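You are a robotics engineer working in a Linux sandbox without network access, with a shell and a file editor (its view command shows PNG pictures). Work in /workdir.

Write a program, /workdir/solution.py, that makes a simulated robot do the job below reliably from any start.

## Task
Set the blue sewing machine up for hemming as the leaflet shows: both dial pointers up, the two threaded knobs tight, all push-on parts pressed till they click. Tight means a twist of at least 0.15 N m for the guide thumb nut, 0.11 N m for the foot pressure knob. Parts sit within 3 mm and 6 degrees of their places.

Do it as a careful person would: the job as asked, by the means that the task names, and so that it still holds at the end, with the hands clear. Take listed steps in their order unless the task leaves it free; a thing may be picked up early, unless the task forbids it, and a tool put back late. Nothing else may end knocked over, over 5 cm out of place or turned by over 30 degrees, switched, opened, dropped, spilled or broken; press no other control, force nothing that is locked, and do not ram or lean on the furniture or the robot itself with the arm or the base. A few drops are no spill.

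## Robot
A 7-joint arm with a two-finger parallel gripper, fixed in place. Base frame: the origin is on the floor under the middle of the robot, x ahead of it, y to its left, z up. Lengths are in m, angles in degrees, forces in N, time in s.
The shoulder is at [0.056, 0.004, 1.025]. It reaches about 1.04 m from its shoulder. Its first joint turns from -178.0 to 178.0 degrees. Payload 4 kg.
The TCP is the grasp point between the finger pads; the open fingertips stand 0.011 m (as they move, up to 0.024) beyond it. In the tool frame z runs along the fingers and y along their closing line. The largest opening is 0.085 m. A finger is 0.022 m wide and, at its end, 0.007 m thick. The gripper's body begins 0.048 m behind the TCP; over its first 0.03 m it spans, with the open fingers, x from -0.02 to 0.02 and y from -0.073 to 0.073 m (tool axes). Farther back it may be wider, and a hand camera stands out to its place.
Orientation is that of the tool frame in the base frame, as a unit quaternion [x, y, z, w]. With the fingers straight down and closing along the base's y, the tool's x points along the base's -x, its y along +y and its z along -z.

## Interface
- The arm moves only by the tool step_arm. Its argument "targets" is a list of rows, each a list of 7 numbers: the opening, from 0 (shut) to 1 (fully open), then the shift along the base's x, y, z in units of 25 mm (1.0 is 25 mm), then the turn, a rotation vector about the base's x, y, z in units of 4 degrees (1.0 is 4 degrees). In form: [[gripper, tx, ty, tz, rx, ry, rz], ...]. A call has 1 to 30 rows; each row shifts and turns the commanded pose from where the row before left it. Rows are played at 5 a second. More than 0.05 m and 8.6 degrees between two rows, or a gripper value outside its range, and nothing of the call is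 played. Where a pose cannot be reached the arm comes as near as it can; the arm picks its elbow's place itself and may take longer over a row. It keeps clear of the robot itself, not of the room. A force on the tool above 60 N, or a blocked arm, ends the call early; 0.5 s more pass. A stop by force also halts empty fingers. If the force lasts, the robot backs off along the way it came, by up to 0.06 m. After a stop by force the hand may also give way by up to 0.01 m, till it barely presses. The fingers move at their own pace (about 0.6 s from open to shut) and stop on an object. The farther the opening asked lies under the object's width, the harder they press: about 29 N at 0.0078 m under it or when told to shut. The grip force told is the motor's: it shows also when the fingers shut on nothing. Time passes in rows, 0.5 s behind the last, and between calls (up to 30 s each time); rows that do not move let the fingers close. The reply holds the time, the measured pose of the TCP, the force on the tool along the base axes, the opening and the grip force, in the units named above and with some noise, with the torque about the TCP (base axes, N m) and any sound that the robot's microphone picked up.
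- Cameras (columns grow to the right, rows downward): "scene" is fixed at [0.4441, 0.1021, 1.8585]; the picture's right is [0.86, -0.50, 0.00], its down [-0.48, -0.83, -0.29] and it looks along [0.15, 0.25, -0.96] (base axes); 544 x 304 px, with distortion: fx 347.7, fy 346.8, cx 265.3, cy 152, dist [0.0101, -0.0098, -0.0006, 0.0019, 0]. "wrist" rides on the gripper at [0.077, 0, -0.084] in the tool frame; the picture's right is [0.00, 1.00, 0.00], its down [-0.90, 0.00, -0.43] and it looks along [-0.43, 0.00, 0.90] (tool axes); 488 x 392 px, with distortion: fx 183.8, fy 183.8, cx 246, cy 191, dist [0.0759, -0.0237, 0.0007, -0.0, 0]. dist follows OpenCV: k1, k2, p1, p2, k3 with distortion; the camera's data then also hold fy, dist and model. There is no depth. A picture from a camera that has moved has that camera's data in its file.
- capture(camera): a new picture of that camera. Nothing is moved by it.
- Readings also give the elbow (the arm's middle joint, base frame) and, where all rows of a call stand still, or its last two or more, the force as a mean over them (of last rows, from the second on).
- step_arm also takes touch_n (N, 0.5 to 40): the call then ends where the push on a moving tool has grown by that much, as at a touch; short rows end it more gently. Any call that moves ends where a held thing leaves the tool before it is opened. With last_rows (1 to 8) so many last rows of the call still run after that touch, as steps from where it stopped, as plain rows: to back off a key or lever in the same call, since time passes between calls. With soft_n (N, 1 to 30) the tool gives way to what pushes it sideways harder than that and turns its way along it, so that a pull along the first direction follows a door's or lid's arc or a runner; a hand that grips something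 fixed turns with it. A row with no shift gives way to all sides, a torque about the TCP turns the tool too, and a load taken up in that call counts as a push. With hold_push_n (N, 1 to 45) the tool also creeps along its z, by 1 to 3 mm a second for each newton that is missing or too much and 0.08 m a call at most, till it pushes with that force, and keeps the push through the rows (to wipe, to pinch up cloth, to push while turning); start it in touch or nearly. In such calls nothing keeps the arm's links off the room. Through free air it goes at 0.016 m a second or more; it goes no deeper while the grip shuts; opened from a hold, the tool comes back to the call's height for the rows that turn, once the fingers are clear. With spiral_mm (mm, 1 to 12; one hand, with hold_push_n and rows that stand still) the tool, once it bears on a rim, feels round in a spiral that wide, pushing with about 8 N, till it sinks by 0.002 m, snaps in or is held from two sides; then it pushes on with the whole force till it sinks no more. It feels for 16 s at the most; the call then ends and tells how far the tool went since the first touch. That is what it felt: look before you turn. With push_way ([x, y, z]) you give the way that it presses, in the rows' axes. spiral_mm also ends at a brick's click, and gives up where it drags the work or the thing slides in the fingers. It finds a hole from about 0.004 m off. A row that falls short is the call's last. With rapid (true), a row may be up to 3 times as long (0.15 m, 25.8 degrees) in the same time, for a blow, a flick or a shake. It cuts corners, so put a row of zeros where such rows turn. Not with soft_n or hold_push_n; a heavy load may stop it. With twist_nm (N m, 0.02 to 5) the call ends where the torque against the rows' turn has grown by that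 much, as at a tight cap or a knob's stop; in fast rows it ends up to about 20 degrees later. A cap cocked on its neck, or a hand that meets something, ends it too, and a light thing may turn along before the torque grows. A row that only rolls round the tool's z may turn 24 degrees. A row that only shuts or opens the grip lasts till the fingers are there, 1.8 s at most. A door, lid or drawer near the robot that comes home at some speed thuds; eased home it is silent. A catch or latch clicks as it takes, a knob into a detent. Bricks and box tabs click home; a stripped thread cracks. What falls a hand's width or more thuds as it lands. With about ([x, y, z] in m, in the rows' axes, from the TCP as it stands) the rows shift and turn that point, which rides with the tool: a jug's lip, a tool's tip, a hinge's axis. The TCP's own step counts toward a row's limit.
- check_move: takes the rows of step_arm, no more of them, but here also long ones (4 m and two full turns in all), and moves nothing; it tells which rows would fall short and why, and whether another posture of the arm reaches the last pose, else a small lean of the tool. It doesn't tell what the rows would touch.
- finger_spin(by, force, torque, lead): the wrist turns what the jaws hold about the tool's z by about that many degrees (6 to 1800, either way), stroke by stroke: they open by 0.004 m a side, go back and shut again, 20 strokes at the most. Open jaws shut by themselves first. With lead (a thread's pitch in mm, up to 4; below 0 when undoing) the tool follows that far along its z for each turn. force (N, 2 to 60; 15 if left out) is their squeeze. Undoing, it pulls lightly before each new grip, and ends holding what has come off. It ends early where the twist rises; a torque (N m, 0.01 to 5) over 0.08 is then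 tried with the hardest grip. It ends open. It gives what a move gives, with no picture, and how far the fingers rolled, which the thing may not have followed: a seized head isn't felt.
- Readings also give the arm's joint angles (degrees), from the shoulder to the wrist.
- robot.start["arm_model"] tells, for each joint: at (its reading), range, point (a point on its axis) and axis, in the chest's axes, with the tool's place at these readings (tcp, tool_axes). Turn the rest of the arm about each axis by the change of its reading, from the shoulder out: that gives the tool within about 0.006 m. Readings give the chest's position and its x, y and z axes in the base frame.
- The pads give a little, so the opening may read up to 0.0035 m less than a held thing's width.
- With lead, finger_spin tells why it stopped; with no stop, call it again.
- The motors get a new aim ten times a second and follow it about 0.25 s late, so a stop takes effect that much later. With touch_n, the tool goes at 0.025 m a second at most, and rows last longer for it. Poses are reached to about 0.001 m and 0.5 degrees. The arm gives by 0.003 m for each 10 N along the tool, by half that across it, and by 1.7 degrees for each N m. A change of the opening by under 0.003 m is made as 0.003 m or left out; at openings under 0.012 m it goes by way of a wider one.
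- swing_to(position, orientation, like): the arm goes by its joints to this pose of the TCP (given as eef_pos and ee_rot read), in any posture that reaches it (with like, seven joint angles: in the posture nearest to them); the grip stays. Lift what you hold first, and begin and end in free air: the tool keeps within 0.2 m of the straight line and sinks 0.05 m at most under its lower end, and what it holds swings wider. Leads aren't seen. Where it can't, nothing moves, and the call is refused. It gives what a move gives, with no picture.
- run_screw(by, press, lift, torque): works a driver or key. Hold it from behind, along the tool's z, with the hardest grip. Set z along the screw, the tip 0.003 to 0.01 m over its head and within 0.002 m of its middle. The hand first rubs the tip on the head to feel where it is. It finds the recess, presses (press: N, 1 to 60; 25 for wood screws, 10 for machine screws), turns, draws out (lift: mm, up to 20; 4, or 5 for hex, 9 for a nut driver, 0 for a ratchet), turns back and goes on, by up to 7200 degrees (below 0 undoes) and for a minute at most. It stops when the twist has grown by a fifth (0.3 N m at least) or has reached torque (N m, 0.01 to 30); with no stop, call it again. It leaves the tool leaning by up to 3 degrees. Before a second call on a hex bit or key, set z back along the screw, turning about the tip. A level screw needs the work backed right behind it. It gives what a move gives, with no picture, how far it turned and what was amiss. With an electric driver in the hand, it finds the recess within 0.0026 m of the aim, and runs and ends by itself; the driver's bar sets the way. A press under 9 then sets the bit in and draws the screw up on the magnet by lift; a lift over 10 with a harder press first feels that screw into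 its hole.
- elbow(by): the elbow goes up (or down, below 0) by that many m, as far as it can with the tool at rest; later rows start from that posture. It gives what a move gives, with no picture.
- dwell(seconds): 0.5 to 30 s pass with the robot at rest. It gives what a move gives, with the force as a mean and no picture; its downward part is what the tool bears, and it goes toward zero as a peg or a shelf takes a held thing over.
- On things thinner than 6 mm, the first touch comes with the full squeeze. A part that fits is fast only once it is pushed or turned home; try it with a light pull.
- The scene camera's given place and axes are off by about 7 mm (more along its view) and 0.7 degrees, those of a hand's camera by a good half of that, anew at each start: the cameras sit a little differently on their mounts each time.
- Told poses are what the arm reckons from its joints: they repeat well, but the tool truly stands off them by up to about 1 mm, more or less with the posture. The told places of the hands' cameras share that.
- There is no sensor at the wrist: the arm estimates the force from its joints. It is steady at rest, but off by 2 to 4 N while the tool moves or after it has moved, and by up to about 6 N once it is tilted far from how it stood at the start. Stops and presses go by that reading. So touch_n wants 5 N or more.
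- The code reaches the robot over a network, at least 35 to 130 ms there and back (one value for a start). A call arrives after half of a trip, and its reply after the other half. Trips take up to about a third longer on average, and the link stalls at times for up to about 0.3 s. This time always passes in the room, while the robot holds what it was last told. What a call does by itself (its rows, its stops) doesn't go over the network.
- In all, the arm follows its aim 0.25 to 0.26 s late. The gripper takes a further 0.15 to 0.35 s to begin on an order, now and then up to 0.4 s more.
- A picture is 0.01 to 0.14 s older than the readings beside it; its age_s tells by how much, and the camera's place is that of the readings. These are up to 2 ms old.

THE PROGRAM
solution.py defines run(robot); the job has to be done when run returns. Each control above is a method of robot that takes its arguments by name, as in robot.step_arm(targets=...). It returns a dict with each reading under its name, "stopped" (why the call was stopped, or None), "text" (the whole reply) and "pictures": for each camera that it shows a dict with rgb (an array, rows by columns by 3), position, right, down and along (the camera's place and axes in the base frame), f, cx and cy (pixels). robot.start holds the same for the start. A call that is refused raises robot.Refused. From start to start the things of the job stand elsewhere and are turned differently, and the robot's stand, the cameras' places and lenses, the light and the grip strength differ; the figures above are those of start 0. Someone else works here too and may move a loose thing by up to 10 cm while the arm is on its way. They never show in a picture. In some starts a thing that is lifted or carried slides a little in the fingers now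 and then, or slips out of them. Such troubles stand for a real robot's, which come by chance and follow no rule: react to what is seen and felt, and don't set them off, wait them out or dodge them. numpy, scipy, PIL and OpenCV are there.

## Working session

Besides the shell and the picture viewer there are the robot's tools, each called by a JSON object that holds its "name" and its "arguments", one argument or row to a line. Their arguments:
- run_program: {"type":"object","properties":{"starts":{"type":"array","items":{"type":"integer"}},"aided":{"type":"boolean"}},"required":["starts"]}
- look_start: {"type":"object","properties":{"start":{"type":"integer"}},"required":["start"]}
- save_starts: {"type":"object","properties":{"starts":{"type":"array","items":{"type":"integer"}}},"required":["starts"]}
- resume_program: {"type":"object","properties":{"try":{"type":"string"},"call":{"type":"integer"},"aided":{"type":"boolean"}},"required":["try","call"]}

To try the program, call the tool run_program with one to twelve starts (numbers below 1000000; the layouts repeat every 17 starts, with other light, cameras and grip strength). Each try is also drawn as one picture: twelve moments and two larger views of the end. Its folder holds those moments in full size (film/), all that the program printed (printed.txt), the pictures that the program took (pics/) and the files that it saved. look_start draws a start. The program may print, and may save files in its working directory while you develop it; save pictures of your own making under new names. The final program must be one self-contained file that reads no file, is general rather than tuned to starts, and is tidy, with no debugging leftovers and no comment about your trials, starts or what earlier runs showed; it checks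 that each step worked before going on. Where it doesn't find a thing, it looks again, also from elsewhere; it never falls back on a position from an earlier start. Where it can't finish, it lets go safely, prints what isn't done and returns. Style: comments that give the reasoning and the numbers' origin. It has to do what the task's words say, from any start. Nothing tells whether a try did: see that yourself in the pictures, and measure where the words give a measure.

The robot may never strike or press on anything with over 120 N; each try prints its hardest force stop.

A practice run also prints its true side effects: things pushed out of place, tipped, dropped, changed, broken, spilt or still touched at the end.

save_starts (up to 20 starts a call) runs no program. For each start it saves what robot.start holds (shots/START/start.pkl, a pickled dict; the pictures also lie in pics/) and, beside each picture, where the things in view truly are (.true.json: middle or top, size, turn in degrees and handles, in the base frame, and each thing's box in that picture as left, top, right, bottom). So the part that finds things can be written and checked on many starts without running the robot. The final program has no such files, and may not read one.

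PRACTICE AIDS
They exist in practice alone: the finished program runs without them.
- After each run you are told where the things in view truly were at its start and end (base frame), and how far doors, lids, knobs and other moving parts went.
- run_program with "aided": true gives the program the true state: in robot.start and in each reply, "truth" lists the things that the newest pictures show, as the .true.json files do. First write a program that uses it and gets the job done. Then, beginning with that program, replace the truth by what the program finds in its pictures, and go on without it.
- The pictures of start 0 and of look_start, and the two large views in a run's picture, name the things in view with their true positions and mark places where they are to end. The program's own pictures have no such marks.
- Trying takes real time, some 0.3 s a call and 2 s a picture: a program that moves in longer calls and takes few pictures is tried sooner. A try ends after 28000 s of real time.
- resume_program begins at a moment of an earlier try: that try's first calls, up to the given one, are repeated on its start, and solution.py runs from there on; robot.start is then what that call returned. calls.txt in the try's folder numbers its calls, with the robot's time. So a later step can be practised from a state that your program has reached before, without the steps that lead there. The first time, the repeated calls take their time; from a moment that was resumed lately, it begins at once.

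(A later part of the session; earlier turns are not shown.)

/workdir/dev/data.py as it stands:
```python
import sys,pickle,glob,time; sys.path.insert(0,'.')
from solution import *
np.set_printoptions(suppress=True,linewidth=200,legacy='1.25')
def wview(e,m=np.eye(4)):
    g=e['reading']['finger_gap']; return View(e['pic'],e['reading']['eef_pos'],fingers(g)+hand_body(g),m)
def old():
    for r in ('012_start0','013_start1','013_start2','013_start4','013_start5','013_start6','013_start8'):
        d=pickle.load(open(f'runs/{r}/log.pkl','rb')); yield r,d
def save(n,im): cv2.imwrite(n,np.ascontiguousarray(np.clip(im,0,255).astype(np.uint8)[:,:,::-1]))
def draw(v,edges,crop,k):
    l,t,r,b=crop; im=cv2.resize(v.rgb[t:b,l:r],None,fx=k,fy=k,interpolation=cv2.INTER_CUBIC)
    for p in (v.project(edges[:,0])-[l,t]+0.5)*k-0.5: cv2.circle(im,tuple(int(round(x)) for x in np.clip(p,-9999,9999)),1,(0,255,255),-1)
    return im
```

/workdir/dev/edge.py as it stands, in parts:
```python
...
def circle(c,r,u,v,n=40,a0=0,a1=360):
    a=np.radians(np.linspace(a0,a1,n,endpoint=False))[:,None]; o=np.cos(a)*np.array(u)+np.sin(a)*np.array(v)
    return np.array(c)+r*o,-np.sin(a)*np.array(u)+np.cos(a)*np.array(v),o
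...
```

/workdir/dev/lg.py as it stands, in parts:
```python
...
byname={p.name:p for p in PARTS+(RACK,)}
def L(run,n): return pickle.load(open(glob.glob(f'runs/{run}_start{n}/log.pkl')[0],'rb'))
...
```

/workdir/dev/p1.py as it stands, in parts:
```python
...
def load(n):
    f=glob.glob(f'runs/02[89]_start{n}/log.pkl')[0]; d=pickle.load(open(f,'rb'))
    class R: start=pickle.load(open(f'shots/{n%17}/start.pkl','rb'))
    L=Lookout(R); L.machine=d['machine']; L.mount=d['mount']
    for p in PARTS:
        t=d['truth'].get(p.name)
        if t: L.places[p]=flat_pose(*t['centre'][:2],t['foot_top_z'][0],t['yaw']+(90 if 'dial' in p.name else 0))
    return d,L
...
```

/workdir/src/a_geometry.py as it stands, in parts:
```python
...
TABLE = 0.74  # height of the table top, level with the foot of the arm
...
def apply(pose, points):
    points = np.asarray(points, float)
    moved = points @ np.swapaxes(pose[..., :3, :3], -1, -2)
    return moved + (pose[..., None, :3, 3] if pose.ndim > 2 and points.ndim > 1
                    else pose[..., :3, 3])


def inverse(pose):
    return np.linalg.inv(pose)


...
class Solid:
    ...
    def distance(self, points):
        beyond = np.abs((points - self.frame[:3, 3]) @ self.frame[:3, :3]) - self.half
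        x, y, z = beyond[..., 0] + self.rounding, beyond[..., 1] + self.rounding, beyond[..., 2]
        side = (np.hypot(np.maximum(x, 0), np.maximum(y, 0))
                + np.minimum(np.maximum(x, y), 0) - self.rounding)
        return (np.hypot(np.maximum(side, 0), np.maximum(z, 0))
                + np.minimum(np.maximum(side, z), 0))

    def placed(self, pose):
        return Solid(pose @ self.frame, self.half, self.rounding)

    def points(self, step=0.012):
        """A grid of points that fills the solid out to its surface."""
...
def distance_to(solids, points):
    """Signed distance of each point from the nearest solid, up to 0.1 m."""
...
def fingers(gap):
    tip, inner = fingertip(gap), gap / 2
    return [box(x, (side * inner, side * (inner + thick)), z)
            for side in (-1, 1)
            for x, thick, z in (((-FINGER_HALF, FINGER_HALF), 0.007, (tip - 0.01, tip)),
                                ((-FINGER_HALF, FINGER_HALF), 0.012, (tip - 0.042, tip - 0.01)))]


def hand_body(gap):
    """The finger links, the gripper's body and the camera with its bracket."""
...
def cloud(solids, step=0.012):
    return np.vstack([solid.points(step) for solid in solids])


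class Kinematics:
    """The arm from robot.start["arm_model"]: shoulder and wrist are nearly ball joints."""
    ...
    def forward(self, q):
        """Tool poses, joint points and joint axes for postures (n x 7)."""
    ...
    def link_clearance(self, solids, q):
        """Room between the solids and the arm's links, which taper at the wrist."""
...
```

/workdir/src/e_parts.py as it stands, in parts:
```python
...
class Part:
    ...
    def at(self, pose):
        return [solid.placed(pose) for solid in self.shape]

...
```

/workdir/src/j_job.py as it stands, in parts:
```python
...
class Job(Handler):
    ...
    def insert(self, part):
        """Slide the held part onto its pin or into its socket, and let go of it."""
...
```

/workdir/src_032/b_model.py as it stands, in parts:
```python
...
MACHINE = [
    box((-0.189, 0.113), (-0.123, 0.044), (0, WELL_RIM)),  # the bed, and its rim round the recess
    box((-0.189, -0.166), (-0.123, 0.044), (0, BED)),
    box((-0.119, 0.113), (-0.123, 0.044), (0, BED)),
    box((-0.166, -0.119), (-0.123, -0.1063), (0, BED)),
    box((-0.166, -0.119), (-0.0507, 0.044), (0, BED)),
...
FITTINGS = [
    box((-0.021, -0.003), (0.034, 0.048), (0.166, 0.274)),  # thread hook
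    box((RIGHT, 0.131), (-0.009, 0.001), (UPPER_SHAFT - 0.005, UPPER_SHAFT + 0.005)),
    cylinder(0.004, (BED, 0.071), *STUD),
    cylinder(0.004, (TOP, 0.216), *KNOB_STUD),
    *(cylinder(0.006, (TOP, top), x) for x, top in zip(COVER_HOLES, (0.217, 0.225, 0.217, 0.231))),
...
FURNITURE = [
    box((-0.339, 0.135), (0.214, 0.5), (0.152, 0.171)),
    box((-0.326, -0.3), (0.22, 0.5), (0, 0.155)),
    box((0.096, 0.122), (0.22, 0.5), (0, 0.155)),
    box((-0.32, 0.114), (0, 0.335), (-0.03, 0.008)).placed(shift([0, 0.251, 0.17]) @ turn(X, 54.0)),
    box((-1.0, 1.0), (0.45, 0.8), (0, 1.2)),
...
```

```bash
cd /workdir && export OMP_NUM_THREADS=1 OPENBLAS_NUM_THREADS=1; python3 dev/lg.py 034 44 hem | cut -c1-200; echo; python3 dev/lg.py 034 39 nut "" 360 420 | cut -c1-200; python3 - <<'EOF'
import sys; sys.path.insert(0,'dev')
from lg import *
for n,t0,t1 in (('44',365,400),('39',370,395)):
    d=L('034',n)
    for c in d['calls']:
        if t0<c['t']<t1: print(n,round(c['t']),c['c'],c['n'],c['q'].round(),c['text'][:150])
EOF
```

```text
311 travel st2  [-141.7  -98.4  159.5] F [ 0  0 -1] Tz0.09 g9.9 
326 travel sw0  [-443.5 -109.3  128.2] F [1 0 1] Tz-0.03 g9.9 
328 travel st2  [-455.  -101.7   79.3] F [1 0 0] Tz0.18 g9.9 
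328 travel st1  [-455.9 -102.1   80.1] F [1 0 0] Tz0.10 g9.9 
329 travel st1  [-455.9 -102.7   80.1] F [ 0 -1 -1] Tz0.02 g9.9 
331 pick st1  [-455.5 -102.4   78.9] F [2 0 1] Tz0.00 g65.6 
   pic20 (array([-424.9, -119. ,    8.4]), -29, 0)
333 pick st3  [-454.4 -101.3   36.5] F [-1  0  1] Tz0.15 g65.6 
334 pick st1  [-454.8 -102.5   37.9] F [ 1 -1  0] Tz0.06 g65.6 
336 pick st4 touch=8 [-455.4 -101.9   24.2] F [0 0 0] Tz0.10 g65.6 
337 pick st1  [-455.  -101.7   24. ] F [ 1 -1  0] Tz0.09 g56.1 
339 pick st3  [-455.  -101.5   78. ] F [ 1  0 -2] Tz0.04 g56.1 
343 travel sw0  [-270.1 -169.5  120.6] F [ 0  0 -1] Tz0.13 g56.1 
347 travel sw0  [ 210.4 -170.2  119.8] F [ 0 -1  0] Tz0.12 g56.1 
354 travel sw0  [ 230.7 -133.7   63.7] F [ 2 -1 -1] Tz-0.08 g56.1 
354 travel st1  [ 230.6 -134.8   64.7] F [ 1 -1  0] Tz-0.07 g56.1 
355 travel st1  [ 230.4 -135.    63.3] F [1 0 0] Tz-0.06 g56.1 
356 put_do st2  [ 231.  -134.2   36.3] F [ 2 -1  0] Tz-0.11 g56.1 
357 put_do st1  [ 229.7 -133.8   36.3] F [ 1 -1  0] Tz-0.04 g56.1 
359 put_do st4 touch=6 [ 231.3 -134.1   23.9] F [ 1 -1  3] Tz0.07 g56.1 
360 put_do st1  [ 230.8 -135.1   22.6] F [ 2 -3  2] Tz-0.07 g61.2 
361 put_do st3  [ 231.1 -134.8   62.9] F [ 1 -1  0] Tz-0.13 g61.2 
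364 pick st1  [ 231.1 -134.6   62.9] F [ 1 -1 -1] Tz-0.09 g12.8 
366 travel st2  [ 231.  -134.9  112.8] F [1 0 0] Tz-0.18 g12.8 
369 travel sw0  [ 232.7 -139.7   86.4] F [ 1 -1  0] Tz0.07 g12.8 
370 travel st1  [ 231.3 -140.4   87.8] F [1 1 1] Tz0.06 g12.8 
371 travel st1  [ 232.2 -140.6   86.7] F [1 0 2] Tz0.12 g12.8 
   pic21 (array([ 256.1, -110.9,    8.4]), 45, 0)
373 pick st3  [ 232.4 -139.2   42.9] F [-1  0 -1] Tz0.11 g12.8 
374 pick st1  [ 232.9 -138.9   44.5] F [0 0 0] Tz0.11 g12.8 
376 pick st4 touch=8 [ 232.9 -139.2   31.4] F [1 0 1] Tz0.24 g12.8 
377 pick st1  [ 232.8 -139.3   31.5] F [1 0 2] Tz0.21 g4.0 
378 pick st3  [ 232.3 -139.3   86.2] F [ 1 -2 -1] Tz-0.03 g4.0 
382 travel sw0  [ 210.  -170.2  120.4] F [ 2  0 -1] Tz0.21 g4.0 
387 travel sw0  [ 198.2 -139.2  135.5] F [ 8 -2  2] Tz-0.10 g4.0 stops so far: 1 stopped: the arm was blocked (hand on something outside)
392 travel st4  [ 195.1 -138.5  235.9] F [-1 -3 -1] Tz0.46 g4.0 stops so far: 1
398 travel sw0  [238.1 -95.2 126.3] F [0 0 0] Tz0.06 g4.0 stops so far: 1
400 travel st2  [238.8 -94.9  75.9] F [ 1 -1 -1] Tz0.18 g4.0 stops so far: 1
400 travel st1  [239. -95.  77.] F [ 0 -2 -1] Tz0.15 g4.0 stops so far: 1
401 travel st1  [237.8 -94.5  75.6] F [ 0 -2 -1] Tz0.18 g4.0 stops so far: 1
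402 put_do st2  [238.5 -95.7  48.6] F [ 1 -2 -1] Tz0.37 g4.0 stops so far: 1
403 put_do st1  [239.1 -94.4  48.3] F [ 1 -1  0] Tz0.26 g4.0 stops so far: 1
404 put_do st4 touch=6 [238.3 -95.   36. ] F [ 1 -1  0] Tz0.33 g4.0 stops so far: 1
406 put_do st1  [238.3 -95.   36.1] F [ 1 -1  1] Tz0.31 g7.9 stops so far: 1
407 put_do st3  [238.6 -95.3  75.9] F [ 0 -2  0] Tz0.11 g7.9 stops so far: 1

374 travel st6  [ -57.3 -109.3  213. ] F [ 2  1 -1] Tz0.31 g0.0 
381 travel sw0  [-66.9 -52.7 425.4] F [ 2  1 -1] Tz0.14 g0.0 
385 travel st17  [-156.8   63.5   84.7] F [ 0 -1 -1] Tz0.05 g0.0 
387 pick st1  [-156.6   63.5   84.5] F [ 0 -2  0] Tz0.06 g32.8 
   pic22 (array([-155.8,   58.3,    5. ]), -172, 0)
389 pick st3  [-156.7   64.7   52.9] F [-1  1  1] Tz0.17 g32.8 stops so far: 1, the hardest at 60 N stop 3: the force on the tool passed its limit at 60 N (the readings are 
390 get_cl st3  [-156.9   65.   107.8] F [ 1 -2 -2] Tz-0.10 g32.8 stops so far: 1, the hardest at 60 N
403 travel st2  [-157.2   94.   145.3] F [ 0 -1 -3] Tz0.19 g32.8 stops so far: 1, the hardest at 60 N
405 travel sw0  [-181.3   84.3  161.7] F [-2 -1 -1] Tz0.12 g32.8 stops so far: 1, the hardest at 60 N
406 travel st4  [-155.7   68.6   85.5] F [-1 -2  0] Tz0.05 g32.8 stops so far: 1, the hardest at 60 N
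407 travel st1  [-157.2   68.6   83.8] F [-1 -2  0] Tz0.08 g32.8 stops so far: 1, the hardest at 60 N
408 travel st1  [-156.    69.7   85.2] F [-1 -3 -1] Tz0.13 g32.8 stops so far: 1, the hardest at 60 N
   pic23 (array([-155.8,   58.3,    5. ]), -172, 0)
410 pick st3  [-157.    68.4   42.4] F [ 1 -1  2] Tz0.15 g32.8 stops so far: 1, the hardest at 60 N
411 pick st1  [-156.    69.1   40. ] F [1 0 2] Tz-0.08 g32.8 stops so far: 1, the hardest at 60 N
412 pick st3 touch=8 [-156.9   68.4   29.6] F [ 0 -2  4] Tz0.09 g32.8 stops so far: 1, the hardest at 60 N
413 pick st1  [-156.9   68.4   30.5] F [ 0 -2  4] Tz-0.03 g22.4 stops so far: 1, the hardest at 60 N
414 pick st3  [-157.2   68.7   85.2] F [ 0 -2 -1] Tz0.02 g22.4 stops so far: 1, the hardest at 60 N
44 366 step_arm 2 [ 24.  56.  -1.  58.  -9.  88. -23.] 
44 369 swing_to 0 [ 17.  40.   0. 101. -39.  39. -76.] 
44 370 step_arm 1 [ 17.  39.   0. 101. -39.  39. -76.] 
44 371 step_arm 1 [ 17.  39.   0. 101. -39.  39. -76.] 
44 372 dwell 0 [ 17.  39.   0. 101. -39.  39. -76.] 
44 373 step_arm 3 [ 16.  44.  -2. 101. -41.  34. -73.] 
44 374 step_arm 1 [ 16.  44.  -2. 102. -41.  34. -72.] 
44 376 step_arm 4 [ 15.  46.  -3. 102. -42.  32. -71.] 
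44 377 step_arm 1 [ 15.  46.  -3. 102. -42.  32. -71.] 
44 378 step_arm 3 [ 17.  40.   1. 100. -39.  40. -76.] 
44 382 swing_to 0 [ 18.  33.   1. 106. -38.  41. -77.] 
44 387 swing_to 0 [47. 53.  2. 63. 20. 88. 18.] stops so far: 1 stopped: the arm was blocked (hand on something outside); the commanded pose is now the measured one
44 392 step_arm 4 [ 48.  48.   2.  56.  22. 100.  23.] stops so far: 1
44 398 swing_to 0 [ 35.  37.  -1.  92.  14.  40. 134.] stops so far: 1
44 400 step_arm 2 [ 36.  42.   2.  94.  14.  33. 133.] stops so far: 1
39 374 step_arm 6 [-69.  13. -57. 123.  42.  35. 117.] 
39 381 swing_to 0 [-28.  12.   0.  72.  -0.  85. -18.] 
39 385 step_arm 17 [-27.  74.  -0.  21.  -7. 107. -19.] 
39 387 step_arm 1 [-27.  74.  -0.  21.  -7. 107. -19.] 
39 388 dwell 0 [-27.  74.  -0.  21.  -7. 107. -19.] 
39 389 step_arm 3 [-27.  76.  -0.  24.  -7. 103. -18.] stops so far: 1, the hardest at 60 N stopped in row 3: the force on the tool passed its limit at 60 N (the readings are from after the stop); the comm
39 390 step_arm 3 [-27.  74.  -0.  18.  -7. 111. -19.] stops so far: 1, the hardest at 60 N
```

View /workdir/runs/034_start44/film.png

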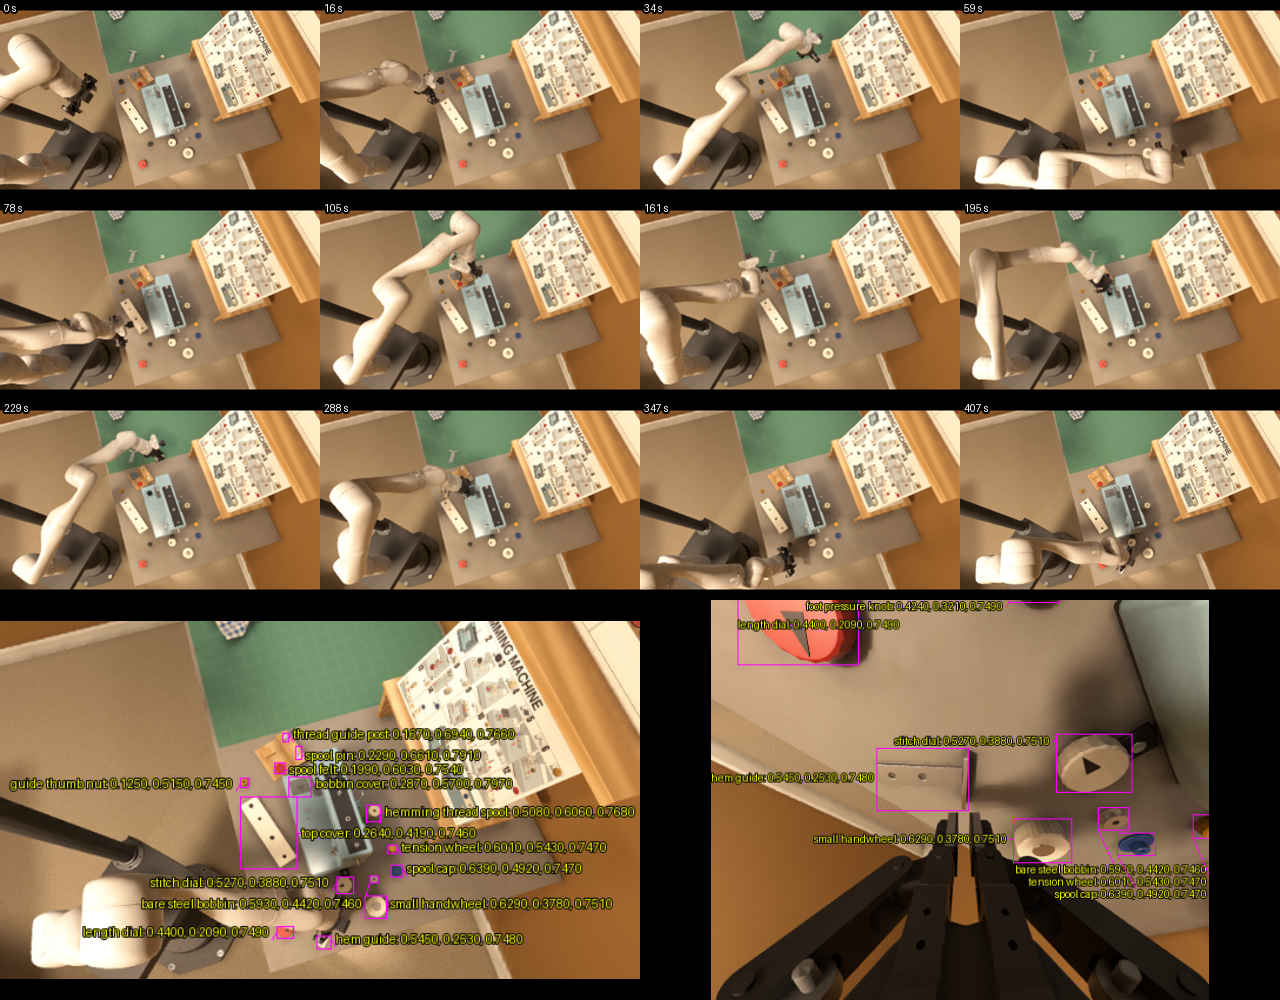

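```bash
cd /workdir && export OMP_NUM_THREADS=1 OPENBLAS_NUM_THREADS=1; cat > dev/cl.py <<'EOF'
# cl.py run start t... : model clearance of each hand solid at the calls nearest these times
from lg import *
d=L(*sys.argv[1:3]); M=d['machine']; Mi=inverse(M); K=Kinematics(d['start'])
def near(T,gap,q,e):
    S=[(f'M{i}',s.placed(M)) for i,s in enumerate(MACHINE)]+[(f'F{i}',s.placed(M)) for i,s in enumerate(FITTINGS)]+[(f'U{i}',s.placed(M)) for i,s in enumerate(FURNITURE)]+[(k[-8:],s) for k,P in e['places'].items() for s in byname[k].at(P)]
    r=[]
    for j,h in enumerate(fingers(gap)+hand_body(gap)):
        P=apply(T,h.points(.004))
        for k,s in S:
            D=s.distance(P); r.append((round(D.min()*1e3,1),j,k,(h.points(.004)[D.argmin()]*1e3).round(),(apply(Mi,P[D.argmin()])*1e3).round()))
    for x in sorted(r,key=lambda x:x[0])[:4]: print('   ',*x)
    print('    links',(K.link_clearance([s for k,s in S],q[None])*1e3).round(), 'axes',(T[:3,:3].T@M[:3,:3]).round(2).tolist())
for t in map(float,sys.argv[3:]):
    c=min(d['calls'],key=lambda c:abs(c['t']-t)); e=[e for e in d['log'] if e['reading']['time_s']<=c['t']][-1]
    print(t,c['c'],c['q'].round(),c['pos'] and (apply(Mi,c['pos'])*1e3).round()); near(c['tool'],c['gap'],c['q'],e)
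EOF
python3 dev/cl.py 034 44 382 387; python3 dev/cl.py 034 39 387 389 412; grep -n "swing_to" runs/034_start44/calls.txt | tail -4 | cut -c1-400
```

```text
382.0 swing_to [ 18.  33.   1. 106. -38.  41. -77.] [ 210. -170.  120.]
    81.3 2 gth dial [11.  9. 24.] [ 204. -177.   94.]
    81.9 0 em guide [11. -9. 24.] [ 216. -164.   94.]
    83.6 0 gth dial [11. -2. 24.] [ 211. -169.   94.]
    86.2 2 em guide [11.  2. 24.] [ 209. -172.   94.]
    links [42.] axes [[0.66, -0.63, -0.41], [-0.69, -0.73, 0.01], [-0.3, 0.28, -0.91]]
387.0 swing_to [47. 53.  2. 63. 20. 88. 18.] [-110. -100.  176.]
    0.3 14 M9 [  77.  -34. -135.] [ 94. -42. 205.]
    3.4 13 M9 [  97.  -14. -118.] [111. -23. 185.]
    12.4 13 F1 [  97.    6. -102.] [135. -20. 176.]
    17.9 14 F7 [  77.  -14. -172.] [ 97. -19. 241.]
    links [36.] axes [[-0.31, 0.81, -0.49], [0.87, 0.45, 0.19], [0.38, -0.37, -0.85]]
387.0 step_arm [-27.  74.  -0.  21.  -7. 107. -19.] None
    11.5 0 M1 [ -7. -23.  23.] [-180.   47.   66.]
    11.5 2 M4 [-7. 16. 23.] [-140.   47.   66.]
    12.5 12 M6 [-56.  14. -83.] [-143.   46.  183.]
    13.5 0 M4 [ -7. -16.  23.] [-173.   47.   66.]
    links [42.] axes [[0.0, 0.91, -0.41], [1.0, -0.0, 0.0], [-0.0, -0.41, -0.91]]
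389.0 step_arm [-27.  76.  -0.  24.  -7. 103. -18.] None
    1.1 0 M0 [-11. -23.  23.] [-180.   45.   36.]
    1.1 0 M1 [-11. -23.  23.] [-180.   45.   36.]
    1.2 2 M0 [-11.  16.  23.] [-140.   45.   36.]
    1.2 2 M4 [-11.  16.  23.] [-140.   45.   36.]
    links [42.] axes [[-0.0, 0.91, -0.41], [1.0, 0.0, -0.0], [0.0, -0.41, -0.91]]
412.0 step_arm [-27.  79.   0.  21.  -7. 103. -18.] None
    2.5 6 pool pin [-18. -66. -53.] [-223.   73.   84.]
    3.4 6 pool pin [-18. -66. -53.] [-223.   73.   84.]
    4.6 0 M0 [-11. -23.  23.] [-180.   49.   12.]
    4.6 0 M1 [-11. -23.  23.] [-180.   49.   12.]
    links [36.] axes [[-0.0, 0.92, -0.4], [1.0, 0.01, 0.01], [0.01, -0.4, -0.92]]
191:191 369.1 s swing_to
201:201 381.6 s swing_to
202:202 387.4 s swing_to
204:204 398.4 s swing_to
```

```bash
cd /workdir && export OMP_NUM_THREADS=1 OPENBLAS_NUM_THREADS=1; cat > dev/sw.py <<'EOF'
# sw.py run : duration of swings against the joint travel
from lg import *
R=[]
for f in sorted(glob.glob(f'runs/{sys.argv[1]}_start*/log.pkl')):
    d=pickle.load(open(f,'rb')); n=f.split('start')[1][:-8]; C=d['calls']; K=Kinematics(d['start'])
    for a,c in zip(C,C[1:]):
        if c['c']=='swing_to' and a['c']=='swing_to' and 'stopped' not in c['text']:
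            dq=np.abs(c['q']-a['q']); P=K.forward(np.linspace(a['q'],c['q'],20))[0][:,:3,3]
            R.append((c['t']-a['t'],dq[:4].max(),dq[4:].max(),np.linalg.norm(np.diff(P,axis=0),axis=1).sum(),int(n),c['t'],*a['q'],*c['q']))
R=np.array(R); im=np.full((500,1200,3),255,np.uint8)
for r in R:
    cv2.circle(im,(int(max(r[1],r[2])*2),int(490-r[0]*35)),2,(255,0,0) if r[1]>r[2] else (0,0,255),-1)
    cv2.circle(im,(int(600+r[3]*600),int(490-r[0]*35)),2,(0,0,0),-1)
save('v/a.png',im); np.save('v/sw.npy',R); print(len(R)); print({c['text'][:80] for c in C if c['c']=='swing_to'})
EOF
python3 dev/sw.py 034; python3 - <<'EOF'
import sys; sys.path.insert(0,'dev')
from lg import *
from collections import Counter
print(Counter(l.split(' ',1)[1] for f in glob.glob('runs/034_*/log.pkl') for l in pickle.load(open(f,'rb'))['lines'] if 'REFUSED' in l))
print([l for l in L('034',44)['lines']])
EOF
```

```text
264
{''}
Counter({'REFUSED swing_to it found no way there; nothing moved': 31, 'REFUSED step_arm row 1 steps farther than a row can; nothing moved': 2})
['176 REFUSED swing_to it found no way there; nothing moved', '209 HEIGHT bobbin case -0.7', '256 HEIGHT wound bobbin -0.8', '387 TROUBLE hem guide the arm met something on its way']
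```

View /workdir/v/a.png

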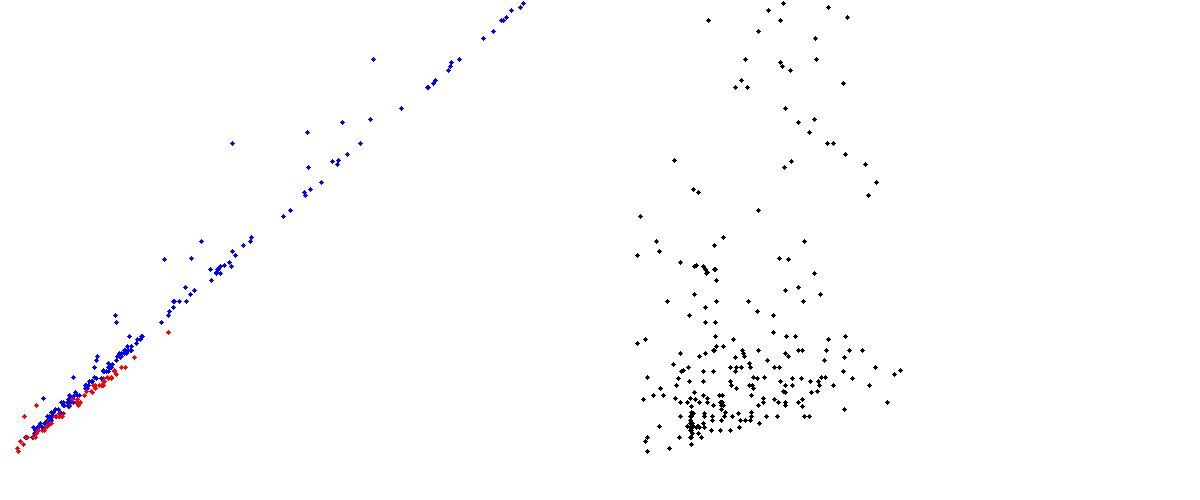

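```bash
cd /workdir && export OMP_NUM_THREADS=1 OPENBLAS_NUM_THREADS=1; cat > dev/sw2.py <<'EOF'
from lg import *
rows=[]
for f in sorted(glob.glob(f'runs/03[24]_start*/log.pkl')):
    d=pickle.load(open(f,'rb')); n=f.split('start')[1][:-8]; C=d['calls']; K=Kinematics(d['start']); M=d['machine']; Mi=inverse(M)
    S=[s.placed(M) for s in MACHINE+FITTINGS+FURNITURE]
    for a,c in zip(C,C[1:]):
        if c['c']=='swing_to' and a['c']=='swing_to' and 'stopped' not in c['text']:
            dq=np.abs(c['q']-a['q']); q=np.linspace(a['q'],c['q'],20); T=K.forward(q)[0]; P=T[:,:3,3]
            sh=np.linspace(0,1,20)[:,None]; bul=np.linalg.norm(P-P[0]-sh*(P[-1]-P[0]),axis=1).max(); sink=P[[0,-1],2].min()-P[:,2].min()
            ex=c['t']-a['t']-0.75-max(dq[4:].max()/20,dq[:4].max()/22)
            pts=apply(T,cloud(hand_body(c['gap']),.02))
            rows.append((ex,n,round(c['t']),a['q'].round().astype(int).tolist(),c['q'].round().astype(int).tolist(),round(bul*1e3),round(sink*1e3),round(distance_to(S,pts).min()*1e3),round((pts[...,2].min()-TABLE)*1e3),round(K.link_clearance(S,q).min()*1e3),c['ff']>15))
rows.sort(key=lambda r:-r[0]); print(len(rows),np.percentile([r[0] for r in rows],[5,50,90,95]))
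for r in rows[:26]: print(f"{r[0]:.1f}",*r[1:])
A=np.array([[r[0],*r[5:10]] for r in rows]); ok=A[A[:,0]<.4]; print('ok pct',np.percentile(ok[:,1:],[0,5,50,95,100],axis=0).round())
EOF
python3 dev/sw2.py
```

```text
474 [-0.09090909  0.03818182  0.1735      0.42525   ]
3.3 41 17 [-10, 12, 2, 72, -1, 85, 134] [28, 7, -3, 104, -4, 54, 17] 43 0 100 314 42 False
3.3 25 20 [-101, 12, -1, 72, 0, 85, -102] [-98, 26, 0, 77, -16, 76, 92] 6 0 100 315 42 False
2.2 43 1936 [58, 55, 3, 32, 33, 100, -97] [-5, 31, 1, 50, -37, 101, 89] 58 3 72 287 42 True
1.8 38 914 [-43, 12, 4, 72, -1, 85, -144] [-70, 70, -2, 35, -73, 92, 10] 71 0 50 213 42 True
1.7 42 838 [-78, 12, 2, 72, 0, 85, 62] [-38, 38, -2, 129, 82, 60, 70] 69 0 34 110 42 True
1.5 23 196 [54, 40, -1, 100, -23, 51, 5] [64, 45, 2, 80, 35, 72, -124] 42 2 32 76 42 True
1.4 43 960 [-26, 55, -1, 65, -28, 84, 134] [-44, 60, 1, 106, -81, 93, 77] 56 1 78 103 42 True
1.3 37 831 [7, 36, 4, 100, 8, 22, -20] [-14, 22, -2, 116, -93, 55, -62] 102 5 90 120 42 True
1.2 24 853 [20, 12, -4, 72, 1, 85, -36] [-6, 21, 0, 133, -98, 47, -51] 106 0 64 189 42 True
1.2 43 186 [-2, 40, 4, 44, -35, 80, 65] [54, 33, 0, 71, 36, 84, -106] 70 25 40 290 42 True
1.1 34 1022 [-1, 53, -2, 56, -4, 84, -60] [-18, 77, -4, 18, -62, 105, -10] 47 2 66 148 42 True
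1.1 41 1017 [22, 12, -2, 72, 0, 85, -36] [-10, 21, 2, 136, -96, 50, -46] 96 0 77 178 42 True
0.8 40 205 [76, 51, 1, 74, 36, 70, -122] [64, 45, 1, 79, 35, 72, -124] 4 0 30 124 42 True
0.8 41 1158 [2, 36, 0, 69, 0, 75, 132] [2, 45, 0, 81, 0, 54, 132] 6 0 100 102 42 True
0.8 37 1492 [13, 71, 3, 19, 8, 85, -68] [25, 52, 3, 20, 9, 103, -66] 13 0 39 132 42 True
0.7 38 1520 [5, 54, -3, 34, 33, 112, -120] [-43, 22, -1, 74, -19, 53, 35] 50 7 71 290 42 True
0.6 38 773 [-65, 48, 1, 77, -38, 65, -32] [-82, 52, 2, 95, -75, 78, -66] 25 0 59 107 42 True
0.6 36 955 [-36, 55, 3, 15, 34, 102, -72] [-69, 53, -2, 31, -15, 104, -43] 36 2 58 285 42 True
0.6 18 774 [34, 43, -1, 63, -3, 51, 8] [16, 48, 1, 118, -106, 63, 2] 118 9 36 80 42 True
0.6 34 1783 [-14, 39, -9, 101, -38, 53, 126] [41, 24, 2, 65, 30, 71, -60] 71 0 59 125 42 True
0.5 40 1485 [20, 34, -46, 114, 49, 42, 107] [26, 12, -3, 72, 1, 85, 92] 62 0 41 133 42 True
0.5 21 759 [-66, 52, 4, 74, -38, 65, -32] [-84, 49, 5, 94, -72, 83, -69] 24 0 75 89 42 True
0.5 20 847 [2, 12, -1, 72, 0, 85, -124] [-1, 31, 1, 108, -73, 90, -33] 82 22 100 266 42 True
0.4 32 173 [39, 35, -3, 110, -9, 42, -7] [49, 28, -2, 115, 49, 53, -132] 37 0 30 82 42 True
0.4 39 869 [-59, 11, -32, 115, 99, 2, 96] [-86, 18, -76, 111, 34, 45, 145] 57 0 51 286 42 True
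0.4 43 794 [-38, 51, -14, 66, -12, 106, 150] [53, 39, -4, 130, 80, 62, 69] 100 6 51 107 42 True
ok pct [[  2.   0.  22.  39.  23.]
 [  6.   0.  25.  73.  42.]
 [ 23.   0.  51. 150.  42.]
 [ 79.   5. 100. 325.  42.]
 [118.  27. 100. 377.  42.]]
```

```bash
cd /workdir && ls && wc -l src/*.py && cat dev/build.sh
```

```text
dev
pics
runs
shots
solution.py
src
src_031
src_032
start0
v
   262 src/a_geometry.py
    43 src/b_model.py
   258 src/c_motion.py
   196 src/d_vision.py
   241 src/e_parts.py
    72 src/f_sight.py
   142 src/f_tfinder.py
    99 src/g_plan.py
   173 src/h_lookout.py
   297 src/i_handler.py
   230 src/j_job.py
  2013 total
#!/bin/bash
# build.sh [dev tail]: concatenates src/*.py (+ a dev tail) into solution.py
cd /workdir; cat src/*.py "$@" > solution.py
```

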